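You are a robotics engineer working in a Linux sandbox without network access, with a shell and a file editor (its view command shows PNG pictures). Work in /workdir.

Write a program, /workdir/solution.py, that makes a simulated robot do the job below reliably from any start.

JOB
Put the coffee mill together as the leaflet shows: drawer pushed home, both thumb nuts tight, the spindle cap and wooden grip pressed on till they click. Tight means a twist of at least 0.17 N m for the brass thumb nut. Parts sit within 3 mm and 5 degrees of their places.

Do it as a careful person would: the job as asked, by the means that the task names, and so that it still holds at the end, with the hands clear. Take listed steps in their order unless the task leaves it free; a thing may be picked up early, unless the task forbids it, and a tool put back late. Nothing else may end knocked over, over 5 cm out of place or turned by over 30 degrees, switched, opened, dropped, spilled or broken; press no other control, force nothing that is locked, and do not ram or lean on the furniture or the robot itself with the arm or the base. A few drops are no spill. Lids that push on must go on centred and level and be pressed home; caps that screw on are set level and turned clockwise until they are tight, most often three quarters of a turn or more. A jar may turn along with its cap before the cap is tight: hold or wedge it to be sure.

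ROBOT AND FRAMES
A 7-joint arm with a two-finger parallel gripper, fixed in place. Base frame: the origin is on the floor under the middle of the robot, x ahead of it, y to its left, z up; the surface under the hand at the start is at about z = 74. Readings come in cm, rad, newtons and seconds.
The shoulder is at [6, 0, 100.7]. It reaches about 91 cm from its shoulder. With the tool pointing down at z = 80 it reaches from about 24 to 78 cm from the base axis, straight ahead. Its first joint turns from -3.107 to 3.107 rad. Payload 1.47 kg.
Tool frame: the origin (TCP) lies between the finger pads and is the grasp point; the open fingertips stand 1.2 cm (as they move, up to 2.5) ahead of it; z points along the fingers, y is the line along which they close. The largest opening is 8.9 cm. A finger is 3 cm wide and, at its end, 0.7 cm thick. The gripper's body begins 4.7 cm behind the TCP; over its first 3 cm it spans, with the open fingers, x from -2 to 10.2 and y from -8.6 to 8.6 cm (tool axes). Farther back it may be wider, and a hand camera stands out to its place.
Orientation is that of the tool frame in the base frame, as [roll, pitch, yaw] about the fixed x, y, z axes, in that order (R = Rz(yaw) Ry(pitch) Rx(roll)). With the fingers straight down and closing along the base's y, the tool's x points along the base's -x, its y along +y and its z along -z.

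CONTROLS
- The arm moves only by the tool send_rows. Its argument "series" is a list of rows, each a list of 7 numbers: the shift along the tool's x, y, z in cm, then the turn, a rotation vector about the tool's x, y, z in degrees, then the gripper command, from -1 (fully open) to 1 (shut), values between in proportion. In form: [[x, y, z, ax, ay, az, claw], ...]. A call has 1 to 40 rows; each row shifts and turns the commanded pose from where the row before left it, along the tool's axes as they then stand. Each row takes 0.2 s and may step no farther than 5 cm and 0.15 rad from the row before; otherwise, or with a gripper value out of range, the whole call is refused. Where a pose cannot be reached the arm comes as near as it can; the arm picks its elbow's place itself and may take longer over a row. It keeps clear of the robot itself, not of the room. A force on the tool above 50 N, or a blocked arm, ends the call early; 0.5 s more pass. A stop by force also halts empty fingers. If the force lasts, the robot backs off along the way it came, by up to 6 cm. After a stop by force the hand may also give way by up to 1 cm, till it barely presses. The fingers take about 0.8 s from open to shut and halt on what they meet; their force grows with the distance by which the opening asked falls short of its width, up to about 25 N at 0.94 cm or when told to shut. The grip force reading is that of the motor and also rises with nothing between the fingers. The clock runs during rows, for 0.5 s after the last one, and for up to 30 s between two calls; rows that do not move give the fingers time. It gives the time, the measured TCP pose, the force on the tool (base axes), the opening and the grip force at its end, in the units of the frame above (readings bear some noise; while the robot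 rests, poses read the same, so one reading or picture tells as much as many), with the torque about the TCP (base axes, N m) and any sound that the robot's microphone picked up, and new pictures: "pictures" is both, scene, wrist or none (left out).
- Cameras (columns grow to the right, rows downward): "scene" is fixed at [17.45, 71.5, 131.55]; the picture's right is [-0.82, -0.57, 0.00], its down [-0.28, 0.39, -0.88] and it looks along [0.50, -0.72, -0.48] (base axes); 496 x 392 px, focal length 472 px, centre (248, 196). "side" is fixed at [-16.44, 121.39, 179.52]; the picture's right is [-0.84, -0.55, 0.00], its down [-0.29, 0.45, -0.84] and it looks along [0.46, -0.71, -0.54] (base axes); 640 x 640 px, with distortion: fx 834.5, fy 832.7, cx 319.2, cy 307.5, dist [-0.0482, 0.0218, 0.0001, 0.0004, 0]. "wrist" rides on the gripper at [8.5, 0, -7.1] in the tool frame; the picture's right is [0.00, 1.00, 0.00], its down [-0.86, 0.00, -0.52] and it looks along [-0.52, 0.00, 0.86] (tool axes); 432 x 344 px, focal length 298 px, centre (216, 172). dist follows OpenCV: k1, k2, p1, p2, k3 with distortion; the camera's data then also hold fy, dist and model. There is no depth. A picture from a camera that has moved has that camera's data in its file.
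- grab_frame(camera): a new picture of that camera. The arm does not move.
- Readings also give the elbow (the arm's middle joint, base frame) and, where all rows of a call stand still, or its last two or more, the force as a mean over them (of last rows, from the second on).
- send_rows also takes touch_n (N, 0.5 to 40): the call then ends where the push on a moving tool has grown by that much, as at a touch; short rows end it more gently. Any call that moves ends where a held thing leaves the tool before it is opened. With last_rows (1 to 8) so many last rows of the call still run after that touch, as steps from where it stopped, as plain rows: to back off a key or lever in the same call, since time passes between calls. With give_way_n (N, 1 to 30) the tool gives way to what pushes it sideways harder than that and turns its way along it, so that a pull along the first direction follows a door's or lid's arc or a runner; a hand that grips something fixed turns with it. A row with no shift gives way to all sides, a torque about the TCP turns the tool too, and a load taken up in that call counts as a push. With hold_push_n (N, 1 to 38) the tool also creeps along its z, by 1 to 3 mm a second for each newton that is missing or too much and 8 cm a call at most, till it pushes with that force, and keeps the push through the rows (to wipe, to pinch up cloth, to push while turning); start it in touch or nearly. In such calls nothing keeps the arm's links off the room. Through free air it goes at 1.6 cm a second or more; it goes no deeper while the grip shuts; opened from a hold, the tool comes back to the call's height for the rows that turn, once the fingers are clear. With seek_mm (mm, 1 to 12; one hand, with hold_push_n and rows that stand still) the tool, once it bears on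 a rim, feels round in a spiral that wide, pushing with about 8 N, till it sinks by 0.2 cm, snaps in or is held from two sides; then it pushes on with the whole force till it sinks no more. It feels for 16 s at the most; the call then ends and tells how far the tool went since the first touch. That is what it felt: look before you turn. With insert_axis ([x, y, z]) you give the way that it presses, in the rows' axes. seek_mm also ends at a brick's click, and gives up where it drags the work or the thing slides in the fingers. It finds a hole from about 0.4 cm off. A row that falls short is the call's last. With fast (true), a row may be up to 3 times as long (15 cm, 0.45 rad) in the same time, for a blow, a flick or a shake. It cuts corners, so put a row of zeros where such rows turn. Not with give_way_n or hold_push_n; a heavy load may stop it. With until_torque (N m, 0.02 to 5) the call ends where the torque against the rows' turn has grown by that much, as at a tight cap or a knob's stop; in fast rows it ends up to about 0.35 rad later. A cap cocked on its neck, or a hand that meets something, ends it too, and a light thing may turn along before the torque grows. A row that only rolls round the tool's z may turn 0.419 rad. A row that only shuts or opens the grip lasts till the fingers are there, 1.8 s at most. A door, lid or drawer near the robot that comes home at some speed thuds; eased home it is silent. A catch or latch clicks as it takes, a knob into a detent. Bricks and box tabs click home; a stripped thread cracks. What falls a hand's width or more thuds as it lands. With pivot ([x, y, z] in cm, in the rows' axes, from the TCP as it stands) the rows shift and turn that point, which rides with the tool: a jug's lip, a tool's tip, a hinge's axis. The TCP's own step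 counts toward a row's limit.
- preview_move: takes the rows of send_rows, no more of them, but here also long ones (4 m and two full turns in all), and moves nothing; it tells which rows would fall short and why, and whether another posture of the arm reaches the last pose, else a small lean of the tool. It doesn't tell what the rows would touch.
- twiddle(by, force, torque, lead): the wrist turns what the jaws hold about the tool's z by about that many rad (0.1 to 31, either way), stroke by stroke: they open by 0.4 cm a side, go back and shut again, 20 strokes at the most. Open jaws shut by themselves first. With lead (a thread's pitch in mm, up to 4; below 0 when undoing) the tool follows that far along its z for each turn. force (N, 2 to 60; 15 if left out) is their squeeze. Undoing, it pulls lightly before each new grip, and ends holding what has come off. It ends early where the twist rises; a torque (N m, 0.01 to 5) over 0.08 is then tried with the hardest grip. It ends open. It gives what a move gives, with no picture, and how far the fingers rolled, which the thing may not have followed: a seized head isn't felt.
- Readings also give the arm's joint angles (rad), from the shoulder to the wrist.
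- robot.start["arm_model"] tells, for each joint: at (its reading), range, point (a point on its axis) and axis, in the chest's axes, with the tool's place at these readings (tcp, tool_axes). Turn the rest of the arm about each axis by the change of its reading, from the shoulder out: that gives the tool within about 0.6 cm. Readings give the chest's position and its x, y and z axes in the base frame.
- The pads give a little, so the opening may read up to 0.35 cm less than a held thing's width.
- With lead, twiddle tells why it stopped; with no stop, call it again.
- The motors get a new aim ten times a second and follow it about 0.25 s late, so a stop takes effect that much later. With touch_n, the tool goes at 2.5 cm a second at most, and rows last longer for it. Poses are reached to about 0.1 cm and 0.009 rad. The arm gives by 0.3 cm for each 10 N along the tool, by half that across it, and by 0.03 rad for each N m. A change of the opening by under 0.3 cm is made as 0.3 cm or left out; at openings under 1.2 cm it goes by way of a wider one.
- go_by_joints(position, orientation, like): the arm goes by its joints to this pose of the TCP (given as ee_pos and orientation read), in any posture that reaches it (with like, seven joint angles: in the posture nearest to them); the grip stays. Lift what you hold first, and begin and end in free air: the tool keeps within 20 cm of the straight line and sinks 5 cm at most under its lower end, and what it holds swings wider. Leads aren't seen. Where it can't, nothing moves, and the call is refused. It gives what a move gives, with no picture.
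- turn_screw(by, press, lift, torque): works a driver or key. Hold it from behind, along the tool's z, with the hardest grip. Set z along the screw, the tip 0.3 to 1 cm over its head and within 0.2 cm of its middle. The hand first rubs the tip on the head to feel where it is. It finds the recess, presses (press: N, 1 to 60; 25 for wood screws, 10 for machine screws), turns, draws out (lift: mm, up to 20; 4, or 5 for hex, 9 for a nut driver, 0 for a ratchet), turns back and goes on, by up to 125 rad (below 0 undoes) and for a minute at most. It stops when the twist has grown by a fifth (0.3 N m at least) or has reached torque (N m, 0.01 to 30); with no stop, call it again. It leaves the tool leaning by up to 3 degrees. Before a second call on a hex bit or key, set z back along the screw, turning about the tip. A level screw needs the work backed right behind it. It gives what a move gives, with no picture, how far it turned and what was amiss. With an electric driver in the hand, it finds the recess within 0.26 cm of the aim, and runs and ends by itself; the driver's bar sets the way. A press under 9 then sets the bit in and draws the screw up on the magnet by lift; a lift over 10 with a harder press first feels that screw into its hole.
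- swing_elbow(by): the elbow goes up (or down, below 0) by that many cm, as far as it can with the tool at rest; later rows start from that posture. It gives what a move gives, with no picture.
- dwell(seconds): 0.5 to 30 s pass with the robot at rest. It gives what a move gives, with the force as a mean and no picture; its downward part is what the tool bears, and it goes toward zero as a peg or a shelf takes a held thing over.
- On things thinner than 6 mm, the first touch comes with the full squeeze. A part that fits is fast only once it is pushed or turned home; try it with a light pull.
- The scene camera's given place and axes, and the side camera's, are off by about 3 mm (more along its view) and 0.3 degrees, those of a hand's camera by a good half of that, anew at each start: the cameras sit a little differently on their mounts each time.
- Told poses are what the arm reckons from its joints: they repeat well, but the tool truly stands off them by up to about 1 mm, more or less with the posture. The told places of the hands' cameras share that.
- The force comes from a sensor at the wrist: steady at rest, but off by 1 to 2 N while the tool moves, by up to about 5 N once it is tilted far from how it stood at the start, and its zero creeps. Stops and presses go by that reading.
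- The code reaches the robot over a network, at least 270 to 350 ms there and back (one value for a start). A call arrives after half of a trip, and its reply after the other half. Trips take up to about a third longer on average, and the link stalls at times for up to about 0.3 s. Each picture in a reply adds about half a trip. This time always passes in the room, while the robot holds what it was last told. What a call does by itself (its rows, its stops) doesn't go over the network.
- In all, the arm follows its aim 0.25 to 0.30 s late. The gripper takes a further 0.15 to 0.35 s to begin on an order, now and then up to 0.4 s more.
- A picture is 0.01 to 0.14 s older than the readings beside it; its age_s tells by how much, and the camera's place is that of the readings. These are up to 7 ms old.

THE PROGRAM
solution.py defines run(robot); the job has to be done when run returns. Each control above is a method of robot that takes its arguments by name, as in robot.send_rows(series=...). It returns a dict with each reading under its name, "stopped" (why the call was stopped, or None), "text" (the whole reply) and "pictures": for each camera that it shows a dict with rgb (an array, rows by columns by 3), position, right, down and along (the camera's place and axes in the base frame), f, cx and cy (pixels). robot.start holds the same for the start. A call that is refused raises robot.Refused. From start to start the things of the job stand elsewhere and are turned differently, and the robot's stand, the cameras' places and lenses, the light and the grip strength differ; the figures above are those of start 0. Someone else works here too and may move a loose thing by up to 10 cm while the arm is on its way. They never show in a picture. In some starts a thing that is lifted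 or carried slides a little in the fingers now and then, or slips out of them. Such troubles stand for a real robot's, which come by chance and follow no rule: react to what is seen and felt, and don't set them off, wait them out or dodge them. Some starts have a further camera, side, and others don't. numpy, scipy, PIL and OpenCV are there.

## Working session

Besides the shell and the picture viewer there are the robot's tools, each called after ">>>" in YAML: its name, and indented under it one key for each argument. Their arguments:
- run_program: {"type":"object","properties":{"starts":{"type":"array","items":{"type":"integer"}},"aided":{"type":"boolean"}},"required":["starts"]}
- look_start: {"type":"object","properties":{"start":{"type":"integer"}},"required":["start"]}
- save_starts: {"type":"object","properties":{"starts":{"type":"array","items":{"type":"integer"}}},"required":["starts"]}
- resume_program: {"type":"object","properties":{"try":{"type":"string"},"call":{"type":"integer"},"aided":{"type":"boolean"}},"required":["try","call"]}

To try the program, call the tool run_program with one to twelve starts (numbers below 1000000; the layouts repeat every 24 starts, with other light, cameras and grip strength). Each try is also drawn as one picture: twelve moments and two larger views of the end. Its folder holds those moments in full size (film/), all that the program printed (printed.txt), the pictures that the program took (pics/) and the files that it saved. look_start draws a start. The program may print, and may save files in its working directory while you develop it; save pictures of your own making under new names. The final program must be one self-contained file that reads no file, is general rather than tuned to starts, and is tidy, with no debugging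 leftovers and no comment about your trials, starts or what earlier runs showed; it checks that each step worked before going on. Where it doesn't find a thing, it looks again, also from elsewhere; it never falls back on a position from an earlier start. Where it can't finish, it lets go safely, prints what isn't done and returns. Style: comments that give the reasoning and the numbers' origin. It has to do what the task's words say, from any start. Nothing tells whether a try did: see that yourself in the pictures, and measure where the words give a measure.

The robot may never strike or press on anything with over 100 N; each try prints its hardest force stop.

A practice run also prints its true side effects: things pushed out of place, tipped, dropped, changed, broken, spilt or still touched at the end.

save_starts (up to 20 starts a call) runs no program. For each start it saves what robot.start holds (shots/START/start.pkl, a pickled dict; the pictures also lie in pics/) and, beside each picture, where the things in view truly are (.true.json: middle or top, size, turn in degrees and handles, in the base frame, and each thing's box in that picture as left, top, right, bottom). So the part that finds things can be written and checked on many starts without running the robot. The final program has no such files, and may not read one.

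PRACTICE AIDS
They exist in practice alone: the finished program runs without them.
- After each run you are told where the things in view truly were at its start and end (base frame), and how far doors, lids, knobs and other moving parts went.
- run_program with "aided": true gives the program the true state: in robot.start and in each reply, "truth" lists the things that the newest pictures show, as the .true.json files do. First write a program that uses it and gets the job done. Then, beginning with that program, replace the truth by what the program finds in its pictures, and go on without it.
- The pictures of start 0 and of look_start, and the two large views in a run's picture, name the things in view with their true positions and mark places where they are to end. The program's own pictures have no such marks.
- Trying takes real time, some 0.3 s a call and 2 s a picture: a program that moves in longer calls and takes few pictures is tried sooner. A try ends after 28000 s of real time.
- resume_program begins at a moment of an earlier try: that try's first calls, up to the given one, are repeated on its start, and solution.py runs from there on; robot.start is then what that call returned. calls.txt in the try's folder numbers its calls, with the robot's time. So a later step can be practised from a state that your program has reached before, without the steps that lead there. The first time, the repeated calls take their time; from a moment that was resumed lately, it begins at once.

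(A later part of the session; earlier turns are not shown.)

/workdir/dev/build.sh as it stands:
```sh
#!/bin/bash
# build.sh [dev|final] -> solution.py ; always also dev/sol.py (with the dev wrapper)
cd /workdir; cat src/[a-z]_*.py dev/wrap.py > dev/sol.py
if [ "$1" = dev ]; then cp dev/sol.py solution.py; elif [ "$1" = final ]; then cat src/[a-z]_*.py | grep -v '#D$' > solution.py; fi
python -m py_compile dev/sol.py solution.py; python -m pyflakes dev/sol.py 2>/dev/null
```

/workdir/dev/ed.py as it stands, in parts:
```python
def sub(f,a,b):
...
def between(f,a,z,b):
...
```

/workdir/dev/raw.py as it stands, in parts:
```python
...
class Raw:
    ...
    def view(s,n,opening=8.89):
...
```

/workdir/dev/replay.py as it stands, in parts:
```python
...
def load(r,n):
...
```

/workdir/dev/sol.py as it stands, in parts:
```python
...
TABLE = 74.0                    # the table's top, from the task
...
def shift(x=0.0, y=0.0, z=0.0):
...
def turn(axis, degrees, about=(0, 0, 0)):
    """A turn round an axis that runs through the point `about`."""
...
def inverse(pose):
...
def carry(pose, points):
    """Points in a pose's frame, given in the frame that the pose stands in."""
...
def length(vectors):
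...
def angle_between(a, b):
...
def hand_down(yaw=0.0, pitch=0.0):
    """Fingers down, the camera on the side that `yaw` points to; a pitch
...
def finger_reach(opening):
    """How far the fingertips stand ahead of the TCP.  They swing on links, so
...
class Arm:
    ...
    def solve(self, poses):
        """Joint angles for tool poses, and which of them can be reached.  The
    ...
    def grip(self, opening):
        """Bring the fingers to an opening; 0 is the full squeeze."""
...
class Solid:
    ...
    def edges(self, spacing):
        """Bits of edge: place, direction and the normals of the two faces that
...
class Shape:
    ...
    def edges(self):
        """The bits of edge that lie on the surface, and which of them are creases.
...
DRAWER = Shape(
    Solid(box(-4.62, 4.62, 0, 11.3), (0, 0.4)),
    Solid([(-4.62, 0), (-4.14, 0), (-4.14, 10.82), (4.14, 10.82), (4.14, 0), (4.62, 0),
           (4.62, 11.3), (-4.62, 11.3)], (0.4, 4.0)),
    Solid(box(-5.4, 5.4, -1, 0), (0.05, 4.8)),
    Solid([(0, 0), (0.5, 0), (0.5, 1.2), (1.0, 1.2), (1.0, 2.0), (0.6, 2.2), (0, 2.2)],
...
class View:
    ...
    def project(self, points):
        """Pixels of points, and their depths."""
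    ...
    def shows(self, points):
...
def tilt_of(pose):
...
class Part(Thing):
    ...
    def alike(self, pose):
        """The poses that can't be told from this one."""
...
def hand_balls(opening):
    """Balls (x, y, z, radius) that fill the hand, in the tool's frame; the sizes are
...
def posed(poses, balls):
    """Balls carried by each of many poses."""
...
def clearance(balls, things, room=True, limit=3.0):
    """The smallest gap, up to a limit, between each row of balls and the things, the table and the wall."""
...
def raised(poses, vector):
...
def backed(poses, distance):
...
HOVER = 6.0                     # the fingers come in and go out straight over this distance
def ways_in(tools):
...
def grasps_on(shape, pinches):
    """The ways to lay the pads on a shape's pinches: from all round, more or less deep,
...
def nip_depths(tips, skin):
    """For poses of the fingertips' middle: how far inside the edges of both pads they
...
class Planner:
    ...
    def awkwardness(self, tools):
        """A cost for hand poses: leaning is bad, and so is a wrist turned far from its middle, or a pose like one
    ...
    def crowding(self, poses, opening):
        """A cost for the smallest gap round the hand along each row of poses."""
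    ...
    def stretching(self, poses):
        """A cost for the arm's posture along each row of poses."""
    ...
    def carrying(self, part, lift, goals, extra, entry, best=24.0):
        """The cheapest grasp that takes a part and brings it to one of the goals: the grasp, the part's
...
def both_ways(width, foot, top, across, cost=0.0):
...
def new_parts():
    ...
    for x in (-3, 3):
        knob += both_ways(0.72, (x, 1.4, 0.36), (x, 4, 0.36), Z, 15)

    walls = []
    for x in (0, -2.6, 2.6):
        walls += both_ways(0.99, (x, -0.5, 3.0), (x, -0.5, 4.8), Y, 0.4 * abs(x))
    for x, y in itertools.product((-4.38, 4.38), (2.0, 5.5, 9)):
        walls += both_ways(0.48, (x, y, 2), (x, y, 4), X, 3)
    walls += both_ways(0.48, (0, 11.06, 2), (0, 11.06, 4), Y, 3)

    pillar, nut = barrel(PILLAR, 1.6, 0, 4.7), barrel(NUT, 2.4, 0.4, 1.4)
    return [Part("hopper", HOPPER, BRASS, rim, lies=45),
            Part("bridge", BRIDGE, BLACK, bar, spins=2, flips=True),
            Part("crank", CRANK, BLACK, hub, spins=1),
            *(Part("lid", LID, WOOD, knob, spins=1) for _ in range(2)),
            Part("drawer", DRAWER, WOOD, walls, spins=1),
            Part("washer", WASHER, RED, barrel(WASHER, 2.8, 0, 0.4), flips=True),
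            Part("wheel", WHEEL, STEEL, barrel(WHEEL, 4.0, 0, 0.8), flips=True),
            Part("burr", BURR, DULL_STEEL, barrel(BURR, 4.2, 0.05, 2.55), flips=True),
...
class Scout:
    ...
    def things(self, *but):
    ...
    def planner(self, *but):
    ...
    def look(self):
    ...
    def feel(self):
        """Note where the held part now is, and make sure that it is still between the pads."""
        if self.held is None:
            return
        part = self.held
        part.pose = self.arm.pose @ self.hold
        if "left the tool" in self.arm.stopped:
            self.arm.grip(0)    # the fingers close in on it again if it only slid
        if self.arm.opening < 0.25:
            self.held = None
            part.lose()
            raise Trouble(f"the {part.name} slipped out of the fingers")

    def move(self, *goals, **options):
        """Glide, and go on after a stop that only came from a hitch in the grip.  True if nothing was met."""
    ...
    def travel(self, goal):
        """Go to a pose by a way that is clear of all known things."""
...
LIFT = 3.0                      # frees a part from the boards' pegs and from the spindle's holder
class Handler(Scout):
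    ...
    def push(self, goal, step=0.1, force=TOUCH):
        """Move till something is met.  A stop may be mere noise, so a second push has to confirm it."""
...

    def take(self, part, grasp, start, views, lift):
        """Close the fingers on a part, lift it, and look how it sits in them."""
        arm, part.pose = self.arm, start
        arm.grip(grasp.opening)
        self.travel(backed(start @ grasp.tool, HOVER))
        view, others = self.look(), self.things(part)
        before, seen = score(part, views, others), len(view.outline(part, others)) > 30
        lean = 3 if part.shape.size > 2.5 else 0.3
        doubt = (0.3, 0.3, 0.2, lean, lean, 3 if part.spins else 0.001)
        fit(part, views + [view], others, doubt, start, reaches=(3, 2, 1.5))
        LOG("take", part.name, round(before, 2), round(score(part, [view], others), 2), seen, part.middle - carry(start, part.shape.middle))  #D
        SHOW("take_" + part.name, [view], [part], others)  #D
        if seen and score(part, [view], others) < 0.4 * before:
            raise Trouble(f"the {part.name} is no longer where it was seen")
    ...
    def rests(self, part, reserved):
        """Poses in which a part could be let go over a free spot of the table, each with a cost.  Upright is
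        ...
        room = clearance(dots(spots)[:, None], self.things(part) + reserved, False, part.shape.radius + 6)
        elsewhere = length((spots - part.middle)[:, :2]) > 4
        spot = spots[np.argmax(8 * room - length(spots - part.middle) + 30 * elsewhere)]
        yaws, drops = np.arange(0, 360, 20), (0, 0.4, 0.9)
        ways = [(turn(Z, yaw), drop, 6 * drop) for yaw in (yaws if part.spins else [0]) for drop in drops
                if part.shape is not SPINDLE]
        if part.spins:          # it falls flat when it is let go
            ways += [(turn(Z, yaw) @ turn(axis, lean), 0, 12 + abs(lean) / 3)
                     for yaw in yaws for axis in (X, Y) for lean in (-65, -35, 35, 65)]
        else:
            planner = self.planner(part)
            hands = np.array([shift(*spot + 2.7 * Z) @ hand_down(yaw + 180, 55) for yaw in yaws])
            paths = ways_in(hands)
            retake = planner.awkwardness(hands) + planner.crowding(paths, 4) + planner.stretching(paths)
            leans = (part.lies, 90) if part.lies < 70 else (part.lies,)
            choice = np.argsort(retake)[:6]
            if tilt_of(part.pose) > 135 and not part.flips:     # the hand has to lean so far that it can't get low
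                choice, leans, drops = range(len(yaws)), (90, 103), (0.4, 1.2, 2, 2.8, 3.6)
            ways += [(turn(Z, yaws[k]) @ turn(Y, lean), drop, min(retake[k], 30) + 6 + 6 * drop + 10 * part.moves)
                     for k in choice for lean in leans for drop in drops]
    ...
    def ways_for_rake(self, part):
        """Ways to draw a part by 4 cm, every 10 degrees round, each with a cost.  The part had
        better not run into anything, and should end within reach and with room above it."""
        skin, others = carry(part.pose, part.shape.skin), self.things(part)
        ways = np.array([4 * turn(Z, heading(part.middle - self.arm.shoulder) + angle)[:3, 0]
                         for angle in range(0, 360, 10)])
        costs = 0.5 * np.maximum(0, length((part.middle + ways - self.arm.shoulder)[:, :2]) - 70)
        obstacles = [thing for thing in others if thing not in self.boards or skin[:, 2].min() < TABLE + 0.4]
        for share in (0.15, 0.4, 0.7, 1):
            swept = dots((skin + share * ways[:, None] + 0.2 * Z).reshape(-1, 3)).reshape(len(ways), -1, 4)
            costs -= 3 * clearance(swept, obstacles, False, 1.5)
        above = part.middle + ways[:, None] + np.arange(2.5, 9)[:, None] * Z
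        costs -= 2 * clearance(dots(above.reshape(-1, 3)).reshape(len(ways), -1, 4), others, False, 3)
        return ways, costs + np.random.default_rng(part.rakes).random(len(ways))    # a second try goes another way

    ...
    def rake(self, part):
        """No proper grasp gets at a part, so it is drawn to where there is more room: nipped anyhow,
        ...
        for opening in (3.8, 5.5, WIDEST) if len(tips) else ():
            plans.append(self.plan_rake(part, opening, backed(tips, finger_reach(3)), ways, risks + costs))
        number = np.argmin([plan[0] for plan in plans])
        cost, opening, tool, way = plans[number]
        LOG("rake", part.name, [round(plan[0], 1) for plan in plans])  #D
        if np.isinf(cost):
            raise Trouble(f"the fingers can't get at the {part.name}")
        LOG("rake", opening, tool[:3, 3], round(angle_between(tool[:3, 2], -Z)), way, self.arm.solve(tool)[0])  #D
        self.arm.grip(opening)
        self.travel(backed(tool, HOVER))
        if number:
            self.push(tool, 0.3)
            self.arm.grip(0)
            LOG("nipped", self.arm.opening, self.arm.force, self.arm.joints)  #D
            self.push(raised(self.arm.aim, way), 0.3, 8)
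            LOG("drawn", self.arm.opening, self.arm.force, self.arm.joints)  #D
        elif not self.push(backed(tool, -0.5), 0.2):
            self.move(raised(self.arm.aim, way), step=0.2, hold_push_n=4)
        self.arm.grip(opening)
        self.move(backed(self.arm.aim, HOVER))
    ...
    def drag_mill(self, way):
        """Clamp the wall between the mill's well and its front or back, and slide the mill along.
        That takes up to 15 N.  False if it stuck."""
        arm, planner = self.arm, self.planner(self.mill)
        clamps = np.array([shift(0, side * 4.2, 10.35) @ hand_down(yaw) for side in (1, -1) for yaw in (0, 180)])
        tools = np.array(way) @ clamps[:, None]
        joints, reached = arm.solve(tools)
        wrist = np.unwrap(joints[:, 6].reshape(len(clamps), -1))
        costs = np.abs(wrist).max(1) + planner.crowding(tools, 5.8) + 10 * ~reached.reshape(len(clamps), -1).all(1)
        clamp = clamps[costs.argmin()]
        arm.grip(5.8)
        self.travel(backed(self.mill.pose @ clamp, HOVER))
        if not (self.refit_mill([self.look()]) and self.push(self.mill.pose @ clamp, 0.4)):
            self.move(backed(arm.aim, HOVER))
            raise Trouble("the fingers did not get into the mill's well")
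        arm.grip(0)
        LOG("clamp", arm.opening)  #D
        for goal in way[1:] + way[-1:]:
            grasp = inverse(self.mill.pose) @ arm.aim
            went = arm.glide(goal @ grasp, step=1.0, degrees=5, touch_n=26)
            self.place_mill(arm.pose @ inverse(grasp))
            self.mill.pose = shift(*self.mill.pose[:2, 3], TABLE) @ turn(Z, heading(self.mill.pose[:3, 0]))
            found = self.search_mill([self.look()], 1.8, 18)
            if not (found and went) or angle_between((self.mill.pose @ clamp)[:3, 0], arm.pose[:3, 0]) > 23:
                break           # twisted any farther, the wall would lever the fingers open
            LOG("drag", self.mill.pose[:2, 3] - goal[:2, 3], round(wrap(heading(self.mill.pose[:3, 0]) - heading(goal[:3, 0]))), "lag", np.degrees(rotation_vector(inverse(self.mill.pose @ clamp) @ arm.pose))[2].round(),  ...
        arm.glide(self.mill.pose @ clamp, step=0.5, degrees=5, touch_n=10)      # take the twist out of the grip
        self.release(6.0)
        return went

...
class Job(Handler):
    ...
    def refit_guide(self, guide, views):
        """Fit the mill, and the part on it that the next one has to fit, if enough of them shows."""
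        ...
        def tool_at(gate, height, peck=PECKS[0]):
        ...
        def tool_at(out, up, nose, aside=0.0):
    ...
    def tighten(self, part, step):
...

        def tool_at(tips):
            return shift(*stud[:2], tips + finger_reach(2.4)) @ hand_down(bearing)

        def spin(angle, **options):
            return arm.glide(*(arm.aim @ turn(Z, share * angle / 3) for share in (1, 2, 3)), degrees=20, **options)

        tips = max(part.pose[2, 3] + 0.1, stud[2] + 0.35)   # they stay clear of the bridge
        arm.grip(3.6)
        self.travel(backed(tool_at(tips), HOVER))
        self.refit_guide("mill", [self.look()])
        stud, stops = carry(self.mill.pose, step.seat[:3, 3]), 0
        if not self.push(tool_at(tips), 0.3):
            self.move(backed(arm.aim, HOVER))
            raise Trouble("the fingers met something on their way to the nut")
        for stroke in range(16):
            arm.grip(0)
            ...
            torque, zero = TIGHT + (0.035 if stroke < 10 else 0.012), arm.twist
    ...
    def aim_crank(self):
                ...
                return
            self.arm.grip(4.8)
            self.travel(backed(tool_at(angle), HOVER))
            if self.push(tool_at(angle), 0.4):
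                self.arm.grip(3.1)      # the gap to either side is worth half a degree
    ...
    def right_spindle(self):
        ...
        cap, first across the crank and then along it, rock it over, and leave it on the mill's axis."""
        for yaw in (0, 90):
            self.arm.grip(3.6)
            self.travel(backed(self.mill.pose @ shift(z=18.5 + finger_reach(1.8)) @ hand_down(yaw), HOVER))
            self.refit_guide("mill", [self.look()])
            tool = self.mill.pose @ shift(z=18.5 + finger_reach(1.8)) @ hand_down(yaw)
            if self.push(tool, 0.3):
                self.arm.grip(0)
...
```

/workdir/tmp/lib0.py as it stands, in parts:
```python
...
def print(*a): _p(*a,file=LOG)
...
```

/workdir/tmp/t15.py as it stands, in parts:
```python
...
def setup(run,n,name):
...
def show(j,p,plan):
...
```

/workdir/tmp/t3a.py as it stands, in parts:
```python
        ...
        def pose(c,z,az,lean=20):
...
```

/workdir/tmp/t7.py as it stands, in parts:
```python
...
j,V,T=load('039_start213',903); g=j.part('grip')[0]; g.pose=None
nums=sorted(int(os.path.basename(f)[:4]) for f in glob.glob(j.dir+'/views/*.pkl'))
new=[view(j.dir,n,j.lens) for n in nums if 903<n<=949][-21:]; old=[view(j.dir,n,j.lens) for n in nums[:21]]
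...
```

View /workdir/tmp/a.png

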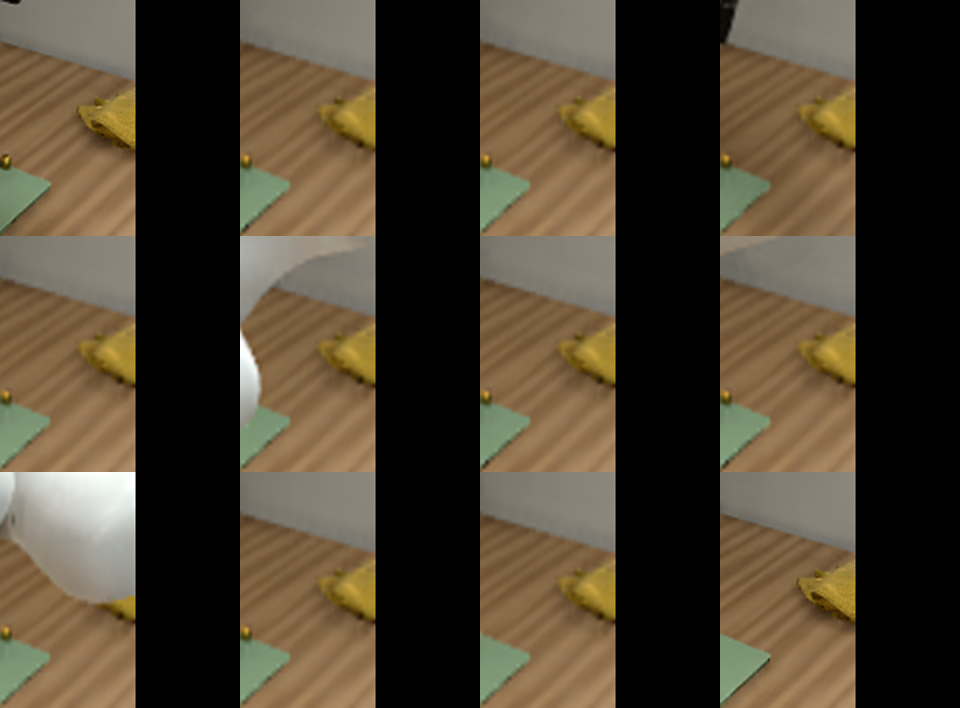

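```bash
cd /workdir; cat > tmp/t20.py <<'E'
from t15 import *
j,V,T=load('049_start284','step05')
ims=[]
for f in sorted(glob.glob(j.dir+'/views/*.pkl')):
    v=view(j.dir,int(f[-8:-4]),j.lens)
    if v.shows(np.array([[42,-66,75.]]))[0]:
        g=np.stack(np.meshgrid(np.arange(22,66,.2),np.arange(-46,-90,-.2)),-1); px=np.float32(v.project(np.dstack([g,np.full(g.shape[:2],75.)]))[0])
        im=cv2.remap(v.rgb[...,::-1].copy(),px,None,cv2.INTER_LINEAR); cv2.putText(im,str(v.number),(3,15),0,.5,(255,0,255)); ims.append(im)
print(len(ims)); ims=ims[:3]+ims[3:][-7:]
while len(ims)%5: ims.append(ims[-1]*0)
cv2.imwrite('/workdir/tmp/a.png',np.vstack([np.hstack(ims[k:k+5]) for k in range(0,len(ims),5)]))
E
cd tmp; python t20.py
```

```text
23
peak MB 97
```

View /workdir/tmp/a.png

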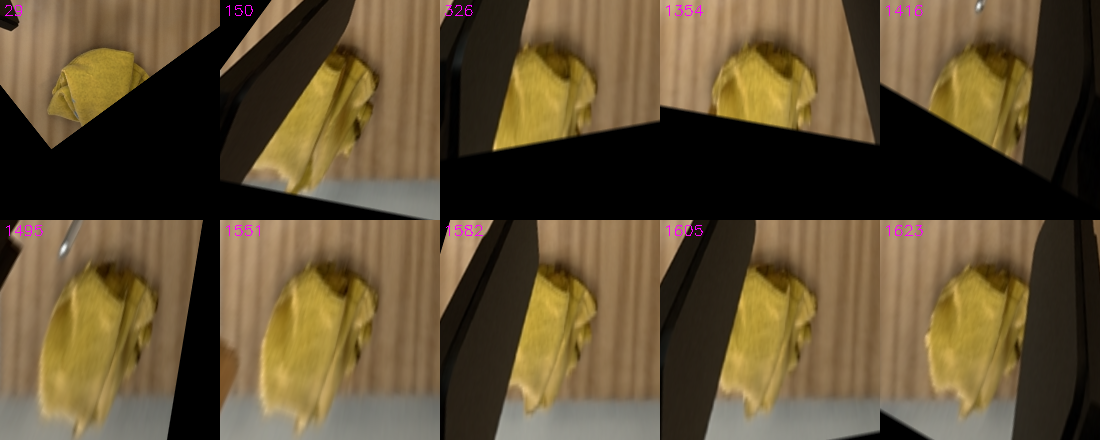

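```bash
cd /workdir; export OMP_NUM_THREADS=1 OPENBLAS_NUM_THREADS=1; cat > tmp/t21.py <<'E'
from t15 import *
j,V,p=setup('049_start280',286,'spindle'); print(p.middle,p.pose[:3,2],p.pose[:3,3])
pl=j.planner(p); goals,extra=j.rests(p,[]); print(len(goals),extra[::24],carry(goals[0],p.shape.middle))
starts,grasps=p.alike(p.pose),grasps_on(p.shape,p.pinches)
res=[]
for g in grasps:
    tools=starts@g.tool
    corner=tools[:,2,3]+finger_reach(g.width)*tools[:,2,2]-1.5*np.abs(tools[:,2,0])
    c=np.where(corner>TABLE+.05,pl.awkwardness(tools),np.inf)
    for k in np.nonzero(np.isfinite(c))[0]:
        t=tools[k]; res.append((g.cost+c[k],g,t))
res.sort(key=first); print(len(res))
for c,g,t in res[:: max(1,len(res)//14)][:16]:
    w=ways_in(t[None]); going=np.stack([raised(t[None],s*LIFT*Z) for s in (0,.4,1)],1)
    jn,ok=j.arm.solve(np.stack([w[0,0],w[0,-1],going[0,-1]]))
    print(round(c,1),t[:3,3],round(angle_between(t[:3,2],-Z)),'crowd',pl.crowding(w,g.opening),pl.crowding(going,g.width),'stretch',pl.stretching(np.stack([w[:,0],w[:,-1],going[:,-1]],1)),ok,jn[:,3],jn[:,4],jn[:,5])
E
cd tmp; python t21.py
```

```text
[90.46 14.19 74.92] [-0.99  0.12 -0.1 ] [97.03 13.39 75.56]
432 [12.75 15.15 18.15 12.82 15.22 18.22 12.9  15.3  18.3  12.91 15.31 18.31 13.   15.4  18.4  13.1  15.5  18.5 ] [38.   32.   75.68]
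722
5.7 [87.99 14.66 77.01] 36 crowd [inf] [5.59] stretch [inf] [ True  True  True] [0.67 1.1  0.73] [-0.47 -0.57 -0.46] [0.59 0.5  0.61]
12.5 [89.93 13.51 75.13] 76 crowd [inf] [inf] stretch [inf] [False  True False] [0.6  0.92 0.32] [1.75 1.78 1.61] [0.85 0.95 0.84]
14.7 [87.74 14.27 75.96] 81 crowd [inf] [inf] stretch [inf] [False False False] [1.06 1.47 1.12] [-2.64 -2.68 -2.63] [0.64 0.82 0.62]
15.9 [87.31 15.8  75.18] 82 crowd [inf] [inf] stretch [inf] [False  True  True] [0.36 0.94 0.63] [-1.74 -1.82 -1.79] [0.99 1.11 1.01]
17.1 [88.46 13.94 75.75] 82 crowd [inf] [inf] stretch [inf] [False  True False] [0.55 1.16 0.5 ] [0.43 0.37 0.55] [-0.64 -0.94 -0.59]
17.7 [90.91 14.32 74.95] 91 crowd [inf] [inf] stretch [inf] [False False False] [0.15 1.04 0.53] [2.15 2.31 2.23] [0.73 1.05 0.82]
18.4 [87.61 15.72 76.36] 71 crowd [inf] [inf] stretch [inf] [ True  True  True] [0.86 1.23 0.93] [-1.8  -1.87 -1.79] [0.71 0.79 0.7 ]
18.8 [87.53 15.24 76.6 ] 67 crowd [inf] [inf] stretch [inf] [ True False  True] [0.95 1.32 1.01] [-1.89 -2.   -1.87] [0.54 0.63 0.53]
19.5 [85.34 13.78 74.79] 91 crowd [inf] [inf] stretch [inf] [False  True  True] [0.5  1.16 0.76] [0.1  0.09 0.09] [-0.82 -1.17 -0.9 ]
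20.0 [87.42 14.33 74.64] 93 crowd [inf] [inf] stretch [inf] [False False False] [1.07 1.45 1.15] [2.77 2.77 2.77] [0.94 1.14 0.93]
20.6 [89.45 13.42 75.14] 85 crowd [inf] [inf] stretch [inf] [False False False] [0.91 1.38 0.99] [2.72 2.76 2.72] [0.68 0.9  0.67]
21.3 [85.59 16.03 75.03] 82 crowd [inf] [inf] stretch [inf] [ True  True  True] [0.72 1.06 0.84] [-1.83 -1.83 -1.83] [1.04 1.14 1.04]
22.0 [87.48 13.79 74.69] 91 crowd [inf] [inf] stretch [inf] [False False False] [0.91 1.28 1.01] [2.34 2.34 2.34] [0.97 1.14 0.97]
23.1 [89.8  14.52 74.83] 91 crowd [inf] [inf] stretch [inf] [False False False] [0.55 1.13 0.75] [2.27 2.33 2.3 ] [0.85 1.08 0.88]
25.7 [85.32 13.44 74.53] 93 crowd [inf] [inf] stretch [inf] [False False False] [1.23 1.57 1.3 ] [2.78 2.76 2.77] [1.03 1.21 1.01]
peak MB 118
```

```bash
cd /workdir; export OMP_NUM_THREADS=1 OPENBLAS_NUM_THREADS=1; cat dev/ed.py; python - <<'E'
import sys; sys.path.insert(0,'dev')
from ed import *
sub('g','''    walls += both_ways(0.48, (0, 11.06, 2), (0, 11.06, 4), Y, 3)
''','''    walls += both_ways(0.48, (0, 11.06, 2), (0, 11.06, 4), Y, 3)
    walls += both_ways(2.0, (0, -2.2, 2.4), (0, -3.0, 2.4), X, 30)      # upside down it offers only its knob
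''')
E
bash dev/build.sh; cat > tmp/t22.py <<'E'
from t15 import *
for n in (151,162,206):
    j,V,p=setup('049_start286',n,'drawer'); t=time.time()
    pl=j.planner(p); plan=pl.carrying(p,LIFT*Z,*j.rests(p,[]),LIFT*Z,90); show(j,p,plan); print('  cost',round(pl.cost,1),round(time.time()-t,1))
for side in ((X,180),(X,90),(X,-90),(Y,90)):
  for xy,yaw in (((40,-30),0),((40,-30),100),((44,40),200),((70,-50),270),((70,-50),30)):
    q=turn(Z,yaw)@turn(*side)@shift(*-p.shape.middle); p.pose=shift(*xy,TABLE-carry(q,p.shape.skin)[:,2].min())@q; t=time.time()
    pl=j.planner(p); plan=pl.carrying(p,LIFT*Z,*j.rests(p,[]),LIFT*Z,90); print(side,xy,yaw,'cost',round(pl.cost,1),round(time.time()-t,1), plan and (plan[0].width,round(tilt_of(plan[2]))))
E
cd tmp; timeout 560 python t22.py
```

```text
def sub(f,a,b):
    f='/workdir/src/'+[n for n in __import__('os').listdir('/workdir/src') if n.startswith(f+'_')][0]
    s=open(f).read(); assert s.count(a)==1,(f,a[:80],s.count(a)); open(f,'w').write(s.replace(a,b))
def between(f,a,z,b):
    "replace from the start of a up to (not including) z"
    f='/workdir/src/'+[n for n in __import__('os').listdir('/workdir/src') if n.startswith(f+'_')][0]
    s=open(f).read(); assert s.count(a)==1,(f,a[:80],s.count(a)); i=s.index(a); k=s.index(z,i+1) if z else len(s); open(f,'w').write(s[:i]+b+s[k:])
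  no plan
  cost 90 5.4
  no plan
  cost 90 5.3
  width 2.0 open 2.8 gcost 33.7 take pitch 58 dir [-0.7   0.47 -0.54] put pitch -55 dir [-0.81 -0.14 -0.57] tilt 65 at [ 38.   -32.    81.56] low corner [ 5.84 -3.89 -1.25]
  cost 88.3 5.1
(array([1., 0., 0.]), 180) (40, -30) 0 cost 83.7 1.2 (2.0, 65)
(array([1., 0., 0.]), 180) (40, -30) 100 cost 83.6 1.2 (2.0, 65)
(array([1., 0., 0.]), 180) (44, 40) 200 cost 88.0 1.8 (2.0, 65)
(array([1., 0., 0.]), 180) (70, -50) 270 cost 90 0.3 None
(array([1., 0., 0.]), 180) (70, -50) 30 cost 90 2.0 None
(array([1., 0., 0.]), 90) (40, -30) 0 cost 14.7 0.6 (0.48, 0)
(array([1., 0., 0.]), 90) (40, -30) 100 cost 14.5 0.6 (0.48, 0)
(array([1., 0., 0.]), 90) (44, 40) 200 cost 15.1 0.7 (0.48, 0)
(array([1., 0., 0.]), 90) (70, -50) 270 cost 13.7 0.5 (0.48, 0)
(array([1., 0., 0.]), 90) (70, -50) 30 cost 90 0.3 None
(array([1., 0., 0.]), -90) (40, -30) 0 cost 13.7 0.6 (0.48, 0)
(array([1., 0., 0.]), -90) (40, -30) 100 cost 13.8 0.7 (0.48, 0)
(array([1., 0., 0.]), -90) (44, 40) 200 cost 13.7 0.6 (0.48, 0)
(array([1., 0., 0.]), -90) (70, -50) 270 cost 78.2 0.5 (2.0, 65)
(array([1., 0., 0.]), -90) (70, -50) 30 cost 13.7 0.7 (0.48, 0)
(array([0., 1., 0.]), 90) (40, -30) 0 cost 13.1 0.6 (0.99, 0)
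(array([0., 1., 0.]), 90) (40, -30) 100 cost 11.8 0.7 (0.99, 0)
(array([0., 1., 0.]), 90) (44, 40) 200 cost 12.1 0.8 (0.99, 0)
(array([0., 1., 0.]), 90) (70, -50) 270 cost 90 2.2 None
(array([0., 1., 0.]), 90) (70, -50) 30 cost 90 1.1 None
peak MB 148
```

```bash
cd /workdir; export OMP_NUM_THREADS=1 OPENBLAS_NUM_THREADS=1; cat > tmp/t23.py <<'E'
from t15 import *
def stop(*a,**k): raise Stop
j,V,p=setup('049_start281',749,'bush'); b=j.part('bridge')[0]; loc=inverse(j.mill.pose)@p.pose; print(carry(loc,p.shape.middle),loc[:3,2])
t=time.time(); pl=j.planner(b); plan=pl.carrying(b,7*Z,*j.rests(b,[]),LIFT*Z,90); show(j,b,plan); print('bridge cost',round(pl.cost,1),round(time.time()-t,1))
b.pose=None; j.arm.grip=stop
for yaw in (0,90,180):
    p.pose=j.mill.pose@turn(Z,yaw)@loc; t=time.time()
    pl=j.planner(p); plan=pl.carrying(p,LIFT*Z,*j.rests(p,[]),LIFT*Z,90); show(j,p,plan); print('  cost',round(pl.cost,1),round(time.time()-t,1))
    if not plan:
        try: j.rake(p)
        except Stop: pass
        except Trouble as e: print(e)
E
sleep 5; cd tmp; timeout 560 python t23.py
```

```text
[ 0.56  1.75 11.43] [-0.6  -0.31  0.73]
  width 2.2 open 3.7 gcost 1.5 take pitch 0 dir [ 0. -0. -1.] put pitch 0 dir [ 0.  0. -1.] tilt 0 at [ 38.   -28.    74.38] low corner [-0.11  1.5  -0.23]
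bridge cost 4.1 4.1
  no plan
  cost 90 44.6
   0.0 #0 rake bush [inf, 31.0, inf, inf, inf]
   0.0 #0 rake 0 [ 59.91 -14.71  88.74] 49 [-1.86 -3.54  0.  ] [[ 0.    0.82  0.    1.19 -0.63  1.72  2.15]]
  no plan
  cost 90 47.1
   0.0 #0 rake bush [inf, 25.5, inf, inf, inf]
   0.0 #0 rake 0 [ 59.5  -15.73  88.42] 21 [-2.78  2.87  0.  ] [[-0.16  0.49  0.    1.63 -0.36  1.21  0.8 ]]
  no plan
  cost 90 50.2
   0.0 #0 rake bush [inf, 23.5, inf, inf, inf]
   0.0 #0 rake 0 [ 53.38 -18.35  88.78] 51 [-0.13  4.    0.  ] [[-0.71  0.36  0.    1.97  0.94  1.24 -2.74]]
peak MB 610
```

```bash
cd /workdir; export OMP_NUM_THREADS=1 OPENBLAS_NUM_THREADS=1; python - <<'E'
import sys; sys.path.insert(0,'dev')
from ed import *
sub('g','(0, -3.0, 2.4), X, 30)      # upside','(0, -3.0, 2.4), X, 22)      # upside')
sub('i','''                     for yaw in yaws for axis in (X, Y) for lean in (-65, -35, 35, 65)]
''','''                     for yaw in yaws for axis in (X, Y) for lean in (-65, -35, 35, 65)]
            if part.shape is DRAWER:    # on its back it is halfway there
                ways += [(turn(Z, yaw) @ turn(X, -90), 0, 24) for yaw in yaws]
''')
sub('i','''    def take(self, part, grasp, start, views, lift):
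        """Close the fingers on a part, lift it, and look how it sits in them."""
        arm, part.pose = self.arm, start
        arm.grip(grasp.opening)
        self.travel(backed(start @ grasp.tool, HOVER))
''','''    def hover(self, tool, opening, distance=HOVER):
        """Set the fingers to an opening and go to where they come in from.  They
        first draw back if something, such as the spindle's end, stands between them."""
        swept = np.concatenate([hand_balls(width) for width in np.linspace(opening, self.arm.opening, 5)])
        places = np.array([backed(self.arm.aim, way) for way in (0, 2, 4, HOVER)])
        if number := clearance(posed(places, swept), self.things(), limit=1.5).argmax():
            self.move(places[number])
        self.arm.grip(opening)
        self.travel(backed(tool, distance))

    def take(self, part, grasp, start, views, lift):
        """Close the fingers on a part, lift it, and look how it sits in them."""
        arm, part.pose = self.arm, start
        self.hover(start @ grasp.tool, grasp.opening)
''')
sub('i','''        self.arm.grip(opening)
        self.travel(backed(tool, HOVER))
        if number:
            self.push(tool, 0.3)''','''        self.hover(tool, opening)
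        if number:
            self.push(tool, 0.3)''')
sub('i','''        arm.grip(5.8)
        self.travel(backed(self.mill.pose @ clamp, HOVER))
''','''        self.hover(self.mill.pose @ clamp, 5.8)
''')
sub('j','''        self.arm.grip(0)
        self.travel(backed(tool_at(out + 1), HOVER))
''','''        self.hover(tool_at(out + 1), 0)
''')
sub('j','''        arm.grip(3.6)
        self.travel(backed(tool_at(tips), HOVER))
''','''        self.hover(tool_at(tips), 3.6)
''')
sub('j','''        arm.grip(0)
        self.travel(backed(tool, 3))
''','''        self.hover(tool, 0, 3)
''')
sub('j','''            self.arm.grip(4.8)
            self.travel(backed(tool_at(angle), HOVER))
''','''            self.hover(tool_at(angle), 4.8)
''')
between('j','''        for yaw in (0, 90):
            self.arm.grip(3.6)''','''            if self.push(tool, 0.3):''','''        for yaw in (0, 90):
            clamp = shift(z=18.5 + finger_reach(1.8)) @ hand_down(yaw)
            self.hover(self.mill.pose @ clamp, 3.6)
            self.refit_guide("mill", [self.look()])
            tool = self.mill.pose @ clamp
''')
sub('i','''        costs = 0.5 * np.maximum(0, length((part.middle + ways - self.arm.shoulder)[:, :2]) - 70)
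''','''        now, then = (length((part.middle + way - self.arm.shoulder)[..., :2]) for way in (0, ways))
        costs = np.where(then > max(72, now + 1), np.inf, 0.5 * np.maximum(0, then - 70))
''')
E
bash dev/build.sh; grep -n "arm.grip(" src/*.py | cut -c1-150; cd tmp; timeout 500 python t22.py
```

```text
src/h_scout.py:34:            self.arm.grip(0)    # the fingers close in on it again if it only slid
src/h_scout.py:87:                    self.arm.grip(WIDEST)
src/h_scout.py:120:                self.arm.grip(WIDEST)
src/i_handle.py:30:        self.arm.grip(opening)
src/i_handle.py:53:        arm.grip(0)
src/i_handle.py:120:        self.arm.grip(opening or self.grasp.opening)
src/i_handle.py:270:            self.arm.grip(0)
src/i_handle.py:276:        self.arm.grip(opening)
src/i_handle.py:328:        arm.grip(0)
src/j_job.py:230:            arm.grip(0)
src/j_job.py:238:            arm.grip(3.5)
src/j_job.py:385:                self.arm.grip(3.1)      # the gap to either side is worth half a degree
src/j_job.py:400:                self.arm.grip(0)
src/j_job.py:414:            self.arm.grip(WIDEST)
  width 2.0 open 3.5 gcost 25.2 take pitch 26 dir [-0.4  -0.19 -0.9 ] put pitch -60 dir [-0.85 -0.15 -0.5 ] tilt 90 at [ 38.   -32.    81.23] low corner [ 7.29  3.64 -1.82]
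  cost 63.9 3.6
  width 2.0 open 3.5 gcost 25.7 take pitch 26 dir [-0.43 -0.12 -0.9 ] put pitch -60 dir [-0.85 -0.15 -0.5 ] tilt 90 at [ 38.   -32.    81.23] low corner [ 7.53  2.21 -0.49]
  cost 64.4 4.0
  width 2.0 open 3.5 gcost 22.5 take pitch -28 dir [-0.39  0.25 -0.89] put pitch 60 dir [ 0.85 -0.15 -0.5 ] tilt 90 at [ 38.   -32.    81.23] low corner [ 6.96 -4.63 -1.5 ]
  cost 60.0 2.7
(array([1., 0., 0.]), 180) (40, -30) 0 cost 58.7 0.3 (2.0, 90)
(array([1., 0., 0.]), 180) (40, -30) 100 cost 58.6 0.3 (2.0, 90)
(array([1., 0., 0.]), 180) (44, 40) 200 cost 61.7 0.8 (2.0, 90)
(array([1., 0., 0.]), 180) (70, -50) 270 cost 90 0.3 None
(array([1., 0., 0.]), 180) (70, -50) 30 cost 62.5 0.9 (2.0, 90)
(array([1., 0., 0.]), 90) (40, -30) 0 cost 14.7 0.7 (0.48, 0)
(array([1., 0., 0.]), 90) (40, -30) 100 cost 14.5 0.7 (0.48, 0)
(array([1., 0., 0.]), 90) (44, 40) 200 cost 15.1 0.8 (0.48, 0)
(array([1., 0., 0.]), 90) (70, -50) 270 cost 13.7 0.6 (0.48, 0)
(array([1., 0., 0.]), 90) (70, -50) 30 cost 90 0.3 None
(array([1., 0., 0.]), -90) (40, -30) 0 cost 13.7 0.8 (0.48, 0)
(array([1., 0., 0.]), -90) (40, -30) 100 cost 13.8 0.8 (0.48, 0)
(array([1., 0., 0.]), -90) (44, 40) 200 cost 13.7 0.7 (0.48, 0)
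(array([1., 0., 0.]), -90) (70, -50) 270 cost 54.0 0.4 (2.0, 90)
(array([1., 0., 0.]), -90) (70, -50) 30 cost 13.7 0.8 (0.48, 0)
(array([0., 1., 0.]), 90) (40, -30) 0 cost 13.1 0.6 (0.99, 0)
(array([0., 1., 0.]), 90) (40, -30) 100 cost 11.8 0.7 (0.99, 0)
(array([0., 1., 0.]), 90) (44, 40) 200 cost 12.1 0.9 (0.99, 0)
(array([0., 1., 0.]), 90) (70, -50) 270 cost 90 3.3 None
(array([0., 1., 0.]), 90) (70, -50) 30 cost 90 1.0 None
peak MB 148
```

```bash
cd /workdir; export OMP_NUM_THREADS=1 OPENBLAS_NUM_THREADS=1; python - <<'E'
import sys; sys.path.insert(0,'dev')
from ed import *
between('i','''        if part.shape.size > 4:         # a large part can be nipped anywhere''','''        tips, risks = tips[holds''','''        surface = carry(part.pose, np.random.default_rng(0).permutation(part.shape.edges[0][:, 0])[:400])
        if part.shape.size > 4:         # a large part can be nipped anywhere
            spots += zip(surface[:90], itertools.cycle(offsets))
        tips = np.concatenate([shift(*point) @ attitudes @ shift(x, 0, depth) for point, (x, depth) in spots])
        tips[:, 2, 3] = np.maximum(tips[:, 2, 3], TABLE + 0.16 + 1.5 * np.abs(tips[:, 2, 0]))   # the low corner
        holds = nip_depths(tips, surface)
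''')
E
bash dev/build.sh; cat > tmp/t24.py <<'E'
from t15 import *
def stop(*a,**k): raise Stop
for run,n,name in eval(sys.argv[1]):
    j,V,p=setup(run,n,name); j.hover=stop; print(run,n,name,p.middle,round(tilt_of(p.pose))); t=time.time()
    try: j.rake(p)
    except Stop: pass
    except Trouble as e: print(e)
    print('took',round(time.time()-t))
E
cd tmp; timeout 550 python t24.py "[('049_start280',286,'spindle'),('049_start280',331,'spindle'),('039_start206',426,'spindle'),('037_start179',944,'grip'),('048_start275',1088,'grip'),('040_start227',971,'grip'),('040_start203',920,'grip'),('048_start264',1688,'lid')]"
```

```text
049_start280 286 spindle [90.46 14.19 74.92] 96
   0.0 #0 rake spindle [inf, -1.5, 2.6, 1.3, -0.0]
   0.0 #0 rake 0 [87.39 17.   77.4 ] 36 [ 1.34 -3.77  0.  ] [[ 0.22  1.27  0.    0.85 -0.35  0.43  0.13]]
took 8
049_start280 331 spindle [93.59 14.25 74.85] 93
   0.0 #0 rake spindle [inf, inf, inf, inf, inf]
the fingers can't get at the spindle
took 8
039_start206 426 spindle [ 73.21 -28.46  74.96] 94
   0.0 #0 rake spindle [0.2, -5.4, -6.4, -7.2, -7.5]
   0.0 #0 rake 8.89 [ 77.68 -27.92  77.95] 20 [-2.41  3.19  0.  ] [[-0.41  1.12  0.    0.96  0.25  0.78 -0.69]]
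took 10
037_start179 944 grip [ 75.14 -53.23  75.02] 74
   0.0 #0 rake grip [inf, 6.6, 4.0, 1.5, 0.1]
   0.0 #0 rake 8.89 [ 74.51 -52.74  76.71] 60 [-3.81  1.21  0.  ] [[-0.66  1.5   0.    0.74  0.   -0.14  0.  ]]
took 5
048_start275 1088 grip [ 75.23 -53.24  75.32] 74
   0.0 #0 rake grip [inf, 6.3, -0.5, -2.7, -3.6]
   0.0 #0 rake 8.89 [ 74.73 -52.85  76.84] 60 [-3.81  1.21  0.  ] [[-0.66  1.51  0.    0.71 -0.   -0.13  0.  ]]
took 5
040_start227 971 grip [ 75.82 -53.91  75.12] 74
   0.0 #0 rake grip [inf, inf, inf, 4.3, 2.8]
   0.0 #0 rake 8.89 [ 74.85 -53.16  76.71] 60 [-3.81  1.21  0.  ] [[-0.66  1.55  0.    0.63  0.   -0.09 -0.  ]]
took 5
040_start203 920 grip [ 77.1  -53.92  75.14] 75
   0.0 #0 rake grip [inf, inf, inf, inf, inf]
the fingers can't get at the grip
took 6
048_start264 1688 lid [ 83.46 -14.04  75.24] 162
   0.0 #0 rake lid [-0.3, -9.9, -6.1, -16.8, -17.7]
   0.0 #0 rake 8.89 [ 82.41 -14.22  77.19] 20 [-3.94 -0.68  0.  ] [[-0.21  1.15  0.    0.92  0.19  0.75 -0.5 ]]
took 13
peak MB 1166
```

```bash
cd /workdir; grep -A260 "STRESS drop lid" runs/049_start287/log.txt | grep -vE "glide|route|#[0-9]+ mill |way_up|search " | cut -c1-170 | head -44; grep -A200 "STRESS drop bush" runs/049_start279/log.txt | grep -E "true|rake|TROUBLE|put_down|plan" | cut -c1-150 | head -14
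```

```text
1669.6 #882 STRESS drop lid [64.77 -3.09 92.79]
1674.3 #885 TROUBLE the lid slipped out of the fingers
1698.7 #902 suspects lid [(0.35, array([53., 10., 84.])), (0.35, array([55., -2., 84.])), (0.35, array([53.,  4., 88.])), (0.34, array([53.,  5., 88.]))]
1734.3 #906 confirm lid [0.15, 0.25, 0.3] [48.51  7.77 84.91] 91
1734.3 #906       true hopper lid [59.4, 4.4, 88.4] tilt 0 yaw -86.0 mine-true [-10.89   3.37  -3.49] tilt 91.2
1746.0 #912 confirm lid [0.23, 0.19, 0.3] [49.05  1.56 83.6 ] 89
1746.0 #912       true hopper lid [59.4, 4.4, 88.4] tilt 0 yaw -86.0 mine-true [-10.35  -2.84  -4.8 ] tilt 88.8
1754.6 #916 confirm lid [0.49, 0.44, 0.61] [52.83  3.86 86.87] 179
1754.6 #916       true hopper lid [59.4, 4.4, 88.4] tilt 0 yaw -86.0 mine-true [-6.57 -0.54 -1.53] tilt 178.5
1754.6 #916 plan lid 24.0 None
1754.6 #916 rake lid [inf, inf, inf, inf, inf]
1754.6 #916 TROUBLE the fingers can't get at the lid
1796.4 #925 confirm lid [0.48, 0.43, 0.5] [52.82  3.76 86.91] 174
1796.4 #925       true hopper lid [59.4, 4.4, 88.4] tilt 0 yaw -86.0 mine-true [-6.58 -0.64 -1.49] tilt 173.7
1796.4 #925 plan lid 24.0 None
1796.4 #925 rake lid [23.7, 17.6, inf, inf, inf]
1796.4 #925 rake 0 [50.18 10.11 90.23] 11 [ 1.01 -3.87  0.  ] [[ 0.28 -0.04  0.    2.32 -0.23  0.77  0.19]]
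1838.0 #929 nipped 0.0 [-0.2 -0.1 -1.5] [ 0.3  -0.04 -0.01  2.32 -0.24  0.77  0.21]
1841.7 #930 drawn 0.0 [ 0.2 -0.3 -1.3] [ 0.25 -0.04 -0.05  2.32 -0.23  0.75  0.11]
1856.1 #938 confirm lid [0.0, 0.47, 0.29] [52.79  3.95 88.04] 1
1856.1 #938       true hopper lid [59.4, 4.4, 88.4] tilt 0 yaw -86.0 mine-true [-6.61 -0.45 -0.36] tilt 1.2
1856.1 #938 plan lid 1.6 (0.4, 1, 0)
1864.0 #941 take lid 0.47 0.53 True [ 0.01 -0.01 -0.01]
1864.0 #941       true hopper lid [59.4, 4.4, 88.4] tilt 0 yaw -86.0 mine-true [-6.6  -0.46 -0.37] tilt 1.0
1871.3 #944 grip 0.0 1.41 [0.05 0.   0.12]
1876.0 #947 TROUBLE the fingers closed to 0.0 cm on the lid, not to 1.4
1890.0 #957 confirm lid [0.46, 0.45, 0.58] [52.81  3.86 86.87] 178
1890.0 #957       true hopper lid [59.4, 4.4, 88.4] tilt 0 yaw -86.0 mine-true [-6.59 -0.54 -1.53] tilt 177.6
1890.0 #957 plan lid 24.0 None
1890.0 #957 rake lid [inf, inf, inf, inf, inf]
1890.0 #957 TROUBLE the fingers can't get at the lid
1933.6 #966 confirm lid [0.46, 0.45, 0.5] [52.84  3.73 86.99] 172
1933.6 #966       true hopper lid [59.4, 4.4, 88.4] tilt 0 yaw -86.0 mine-true [-6.56 -0.67 -1.41] tilt 172.3
1956.9 #980 suspects lid [(0.53, array([53.,  2., 87.])), (0.51, array([59.,  4., 86.])), (0.36, array([53.,  5., 87.])), (0.35, array([53.,  4., 88.]))]
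1992.3 #985 confirm lid [0.28, 0.43, 0.43] [52.76  4.05 86.86] 180
1992.3 #985       true hopper lid [59.4, 4.4, 88.4] tilt 0 yaw -86.0 mine-true [-6.64 -0.35 -1.54] tilt 179.5
2003.1 #990 confirm lid [0.0, 0.0, 0.18] [58.27  5.57 85.68] 81
2003.1 #990       true hopper lid [59.4, 4.4, 88.4] tilt 0 yaw -86.0 mine-true [-1.13  1.17 -2.72] tilt 81.0
2014.8 #995 confirm lid [0.26, 0.43, 0.42] [52.79  4.28 88.02] 1
2014.8 #995       true hopper lid [59.4, 4.4, 88.4] tilt 0 yaw -86.0 mine-true [-6.61 -0.12 -0.38] tilt 1.0
2030.4 #1004 suspects lid [(0.75, array([72., -5., 75.])), (0.52, array([81., 27., 75.])), (0.49, array([ 24., -14.,  75.])), (0.44, array([25.,  5., 75.]))]
2057.7 #1010 confirm lid [0.67] [72.05 -4.89 75.16] 0
2057.7 #1010       true hopper lid [72.0, -4.8, 75.1] tilt 0 yaw 142.0 mine-true [ 0.05 -0.09  0.06] tilt 0.5
2057.7 #1010 plan lid 1.0 (0.4, 0, 0)
1066.8 #557 TROUBLE the bush slipped out of the fingers
1127.9 #580       true bearing bush [68.2, 10.8, 74.7] tilt 180 yaw -179.0 mine-true [-14.02 -14.72  11.12] tilt 88.0
1134.2 #584       true bearing bush [68.2, 10.8, 74.7] tilt 180 yaw -179.0 mine-true [-12.68 -10.61  10.73] tilt 50.8
1134.2 #584 plan bush 24.0 None
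1134.2 #584 rake bush [inf, inf, inf, inf, inf]
1134.2 #584 TROUBLE the fingers can't get at the bush
1181.9 #595       true bearing bush [68.2, 10.8, 74.7] tilt 180 yaw -179.0 mine-true [-11.28  -8.5   11.85] tilt 63.7
1240.4 #615       true bearing bush [68.2, 10.8, 74.7] tilt 180 yaw -179.0 mine-true [-14.62  -4.32  10.56] tilt 43.2
1249.5 #621       true bearing bush [68.2, 10.8, 74.7] tilt 180 yaw -179.0 mine-true [-10.76   0.85   0.24] tilt 65.0
1266.2 #629       true bearing bush [68.2, 10.8, 74.7] tilt 180 yaw -179.0 mine-true [-17.73  -7.13  11.38] tilt 123.7
1292.8 #645       true bearing bush [68.2, 10.8, 74.7] tilt 180 yaw -179.0 mine-true [ 0.03 -0.03  0.04] tilt 180.0
1292.8 #645 plan bush 24.0 None
1300.3 #648       true bearing bush [68.2, 10.8, 74.7] tilt 180 yaw -179.0 mine-true [ 0.03 -0.04  0.02] tilt 179.3
1309.4 #653       true bearing bush [68.2, 10.8, 77.8] tilt 180 yaw -179.0 mine-true [-0.05 -0.07 -0.07] tilt 178.8
```

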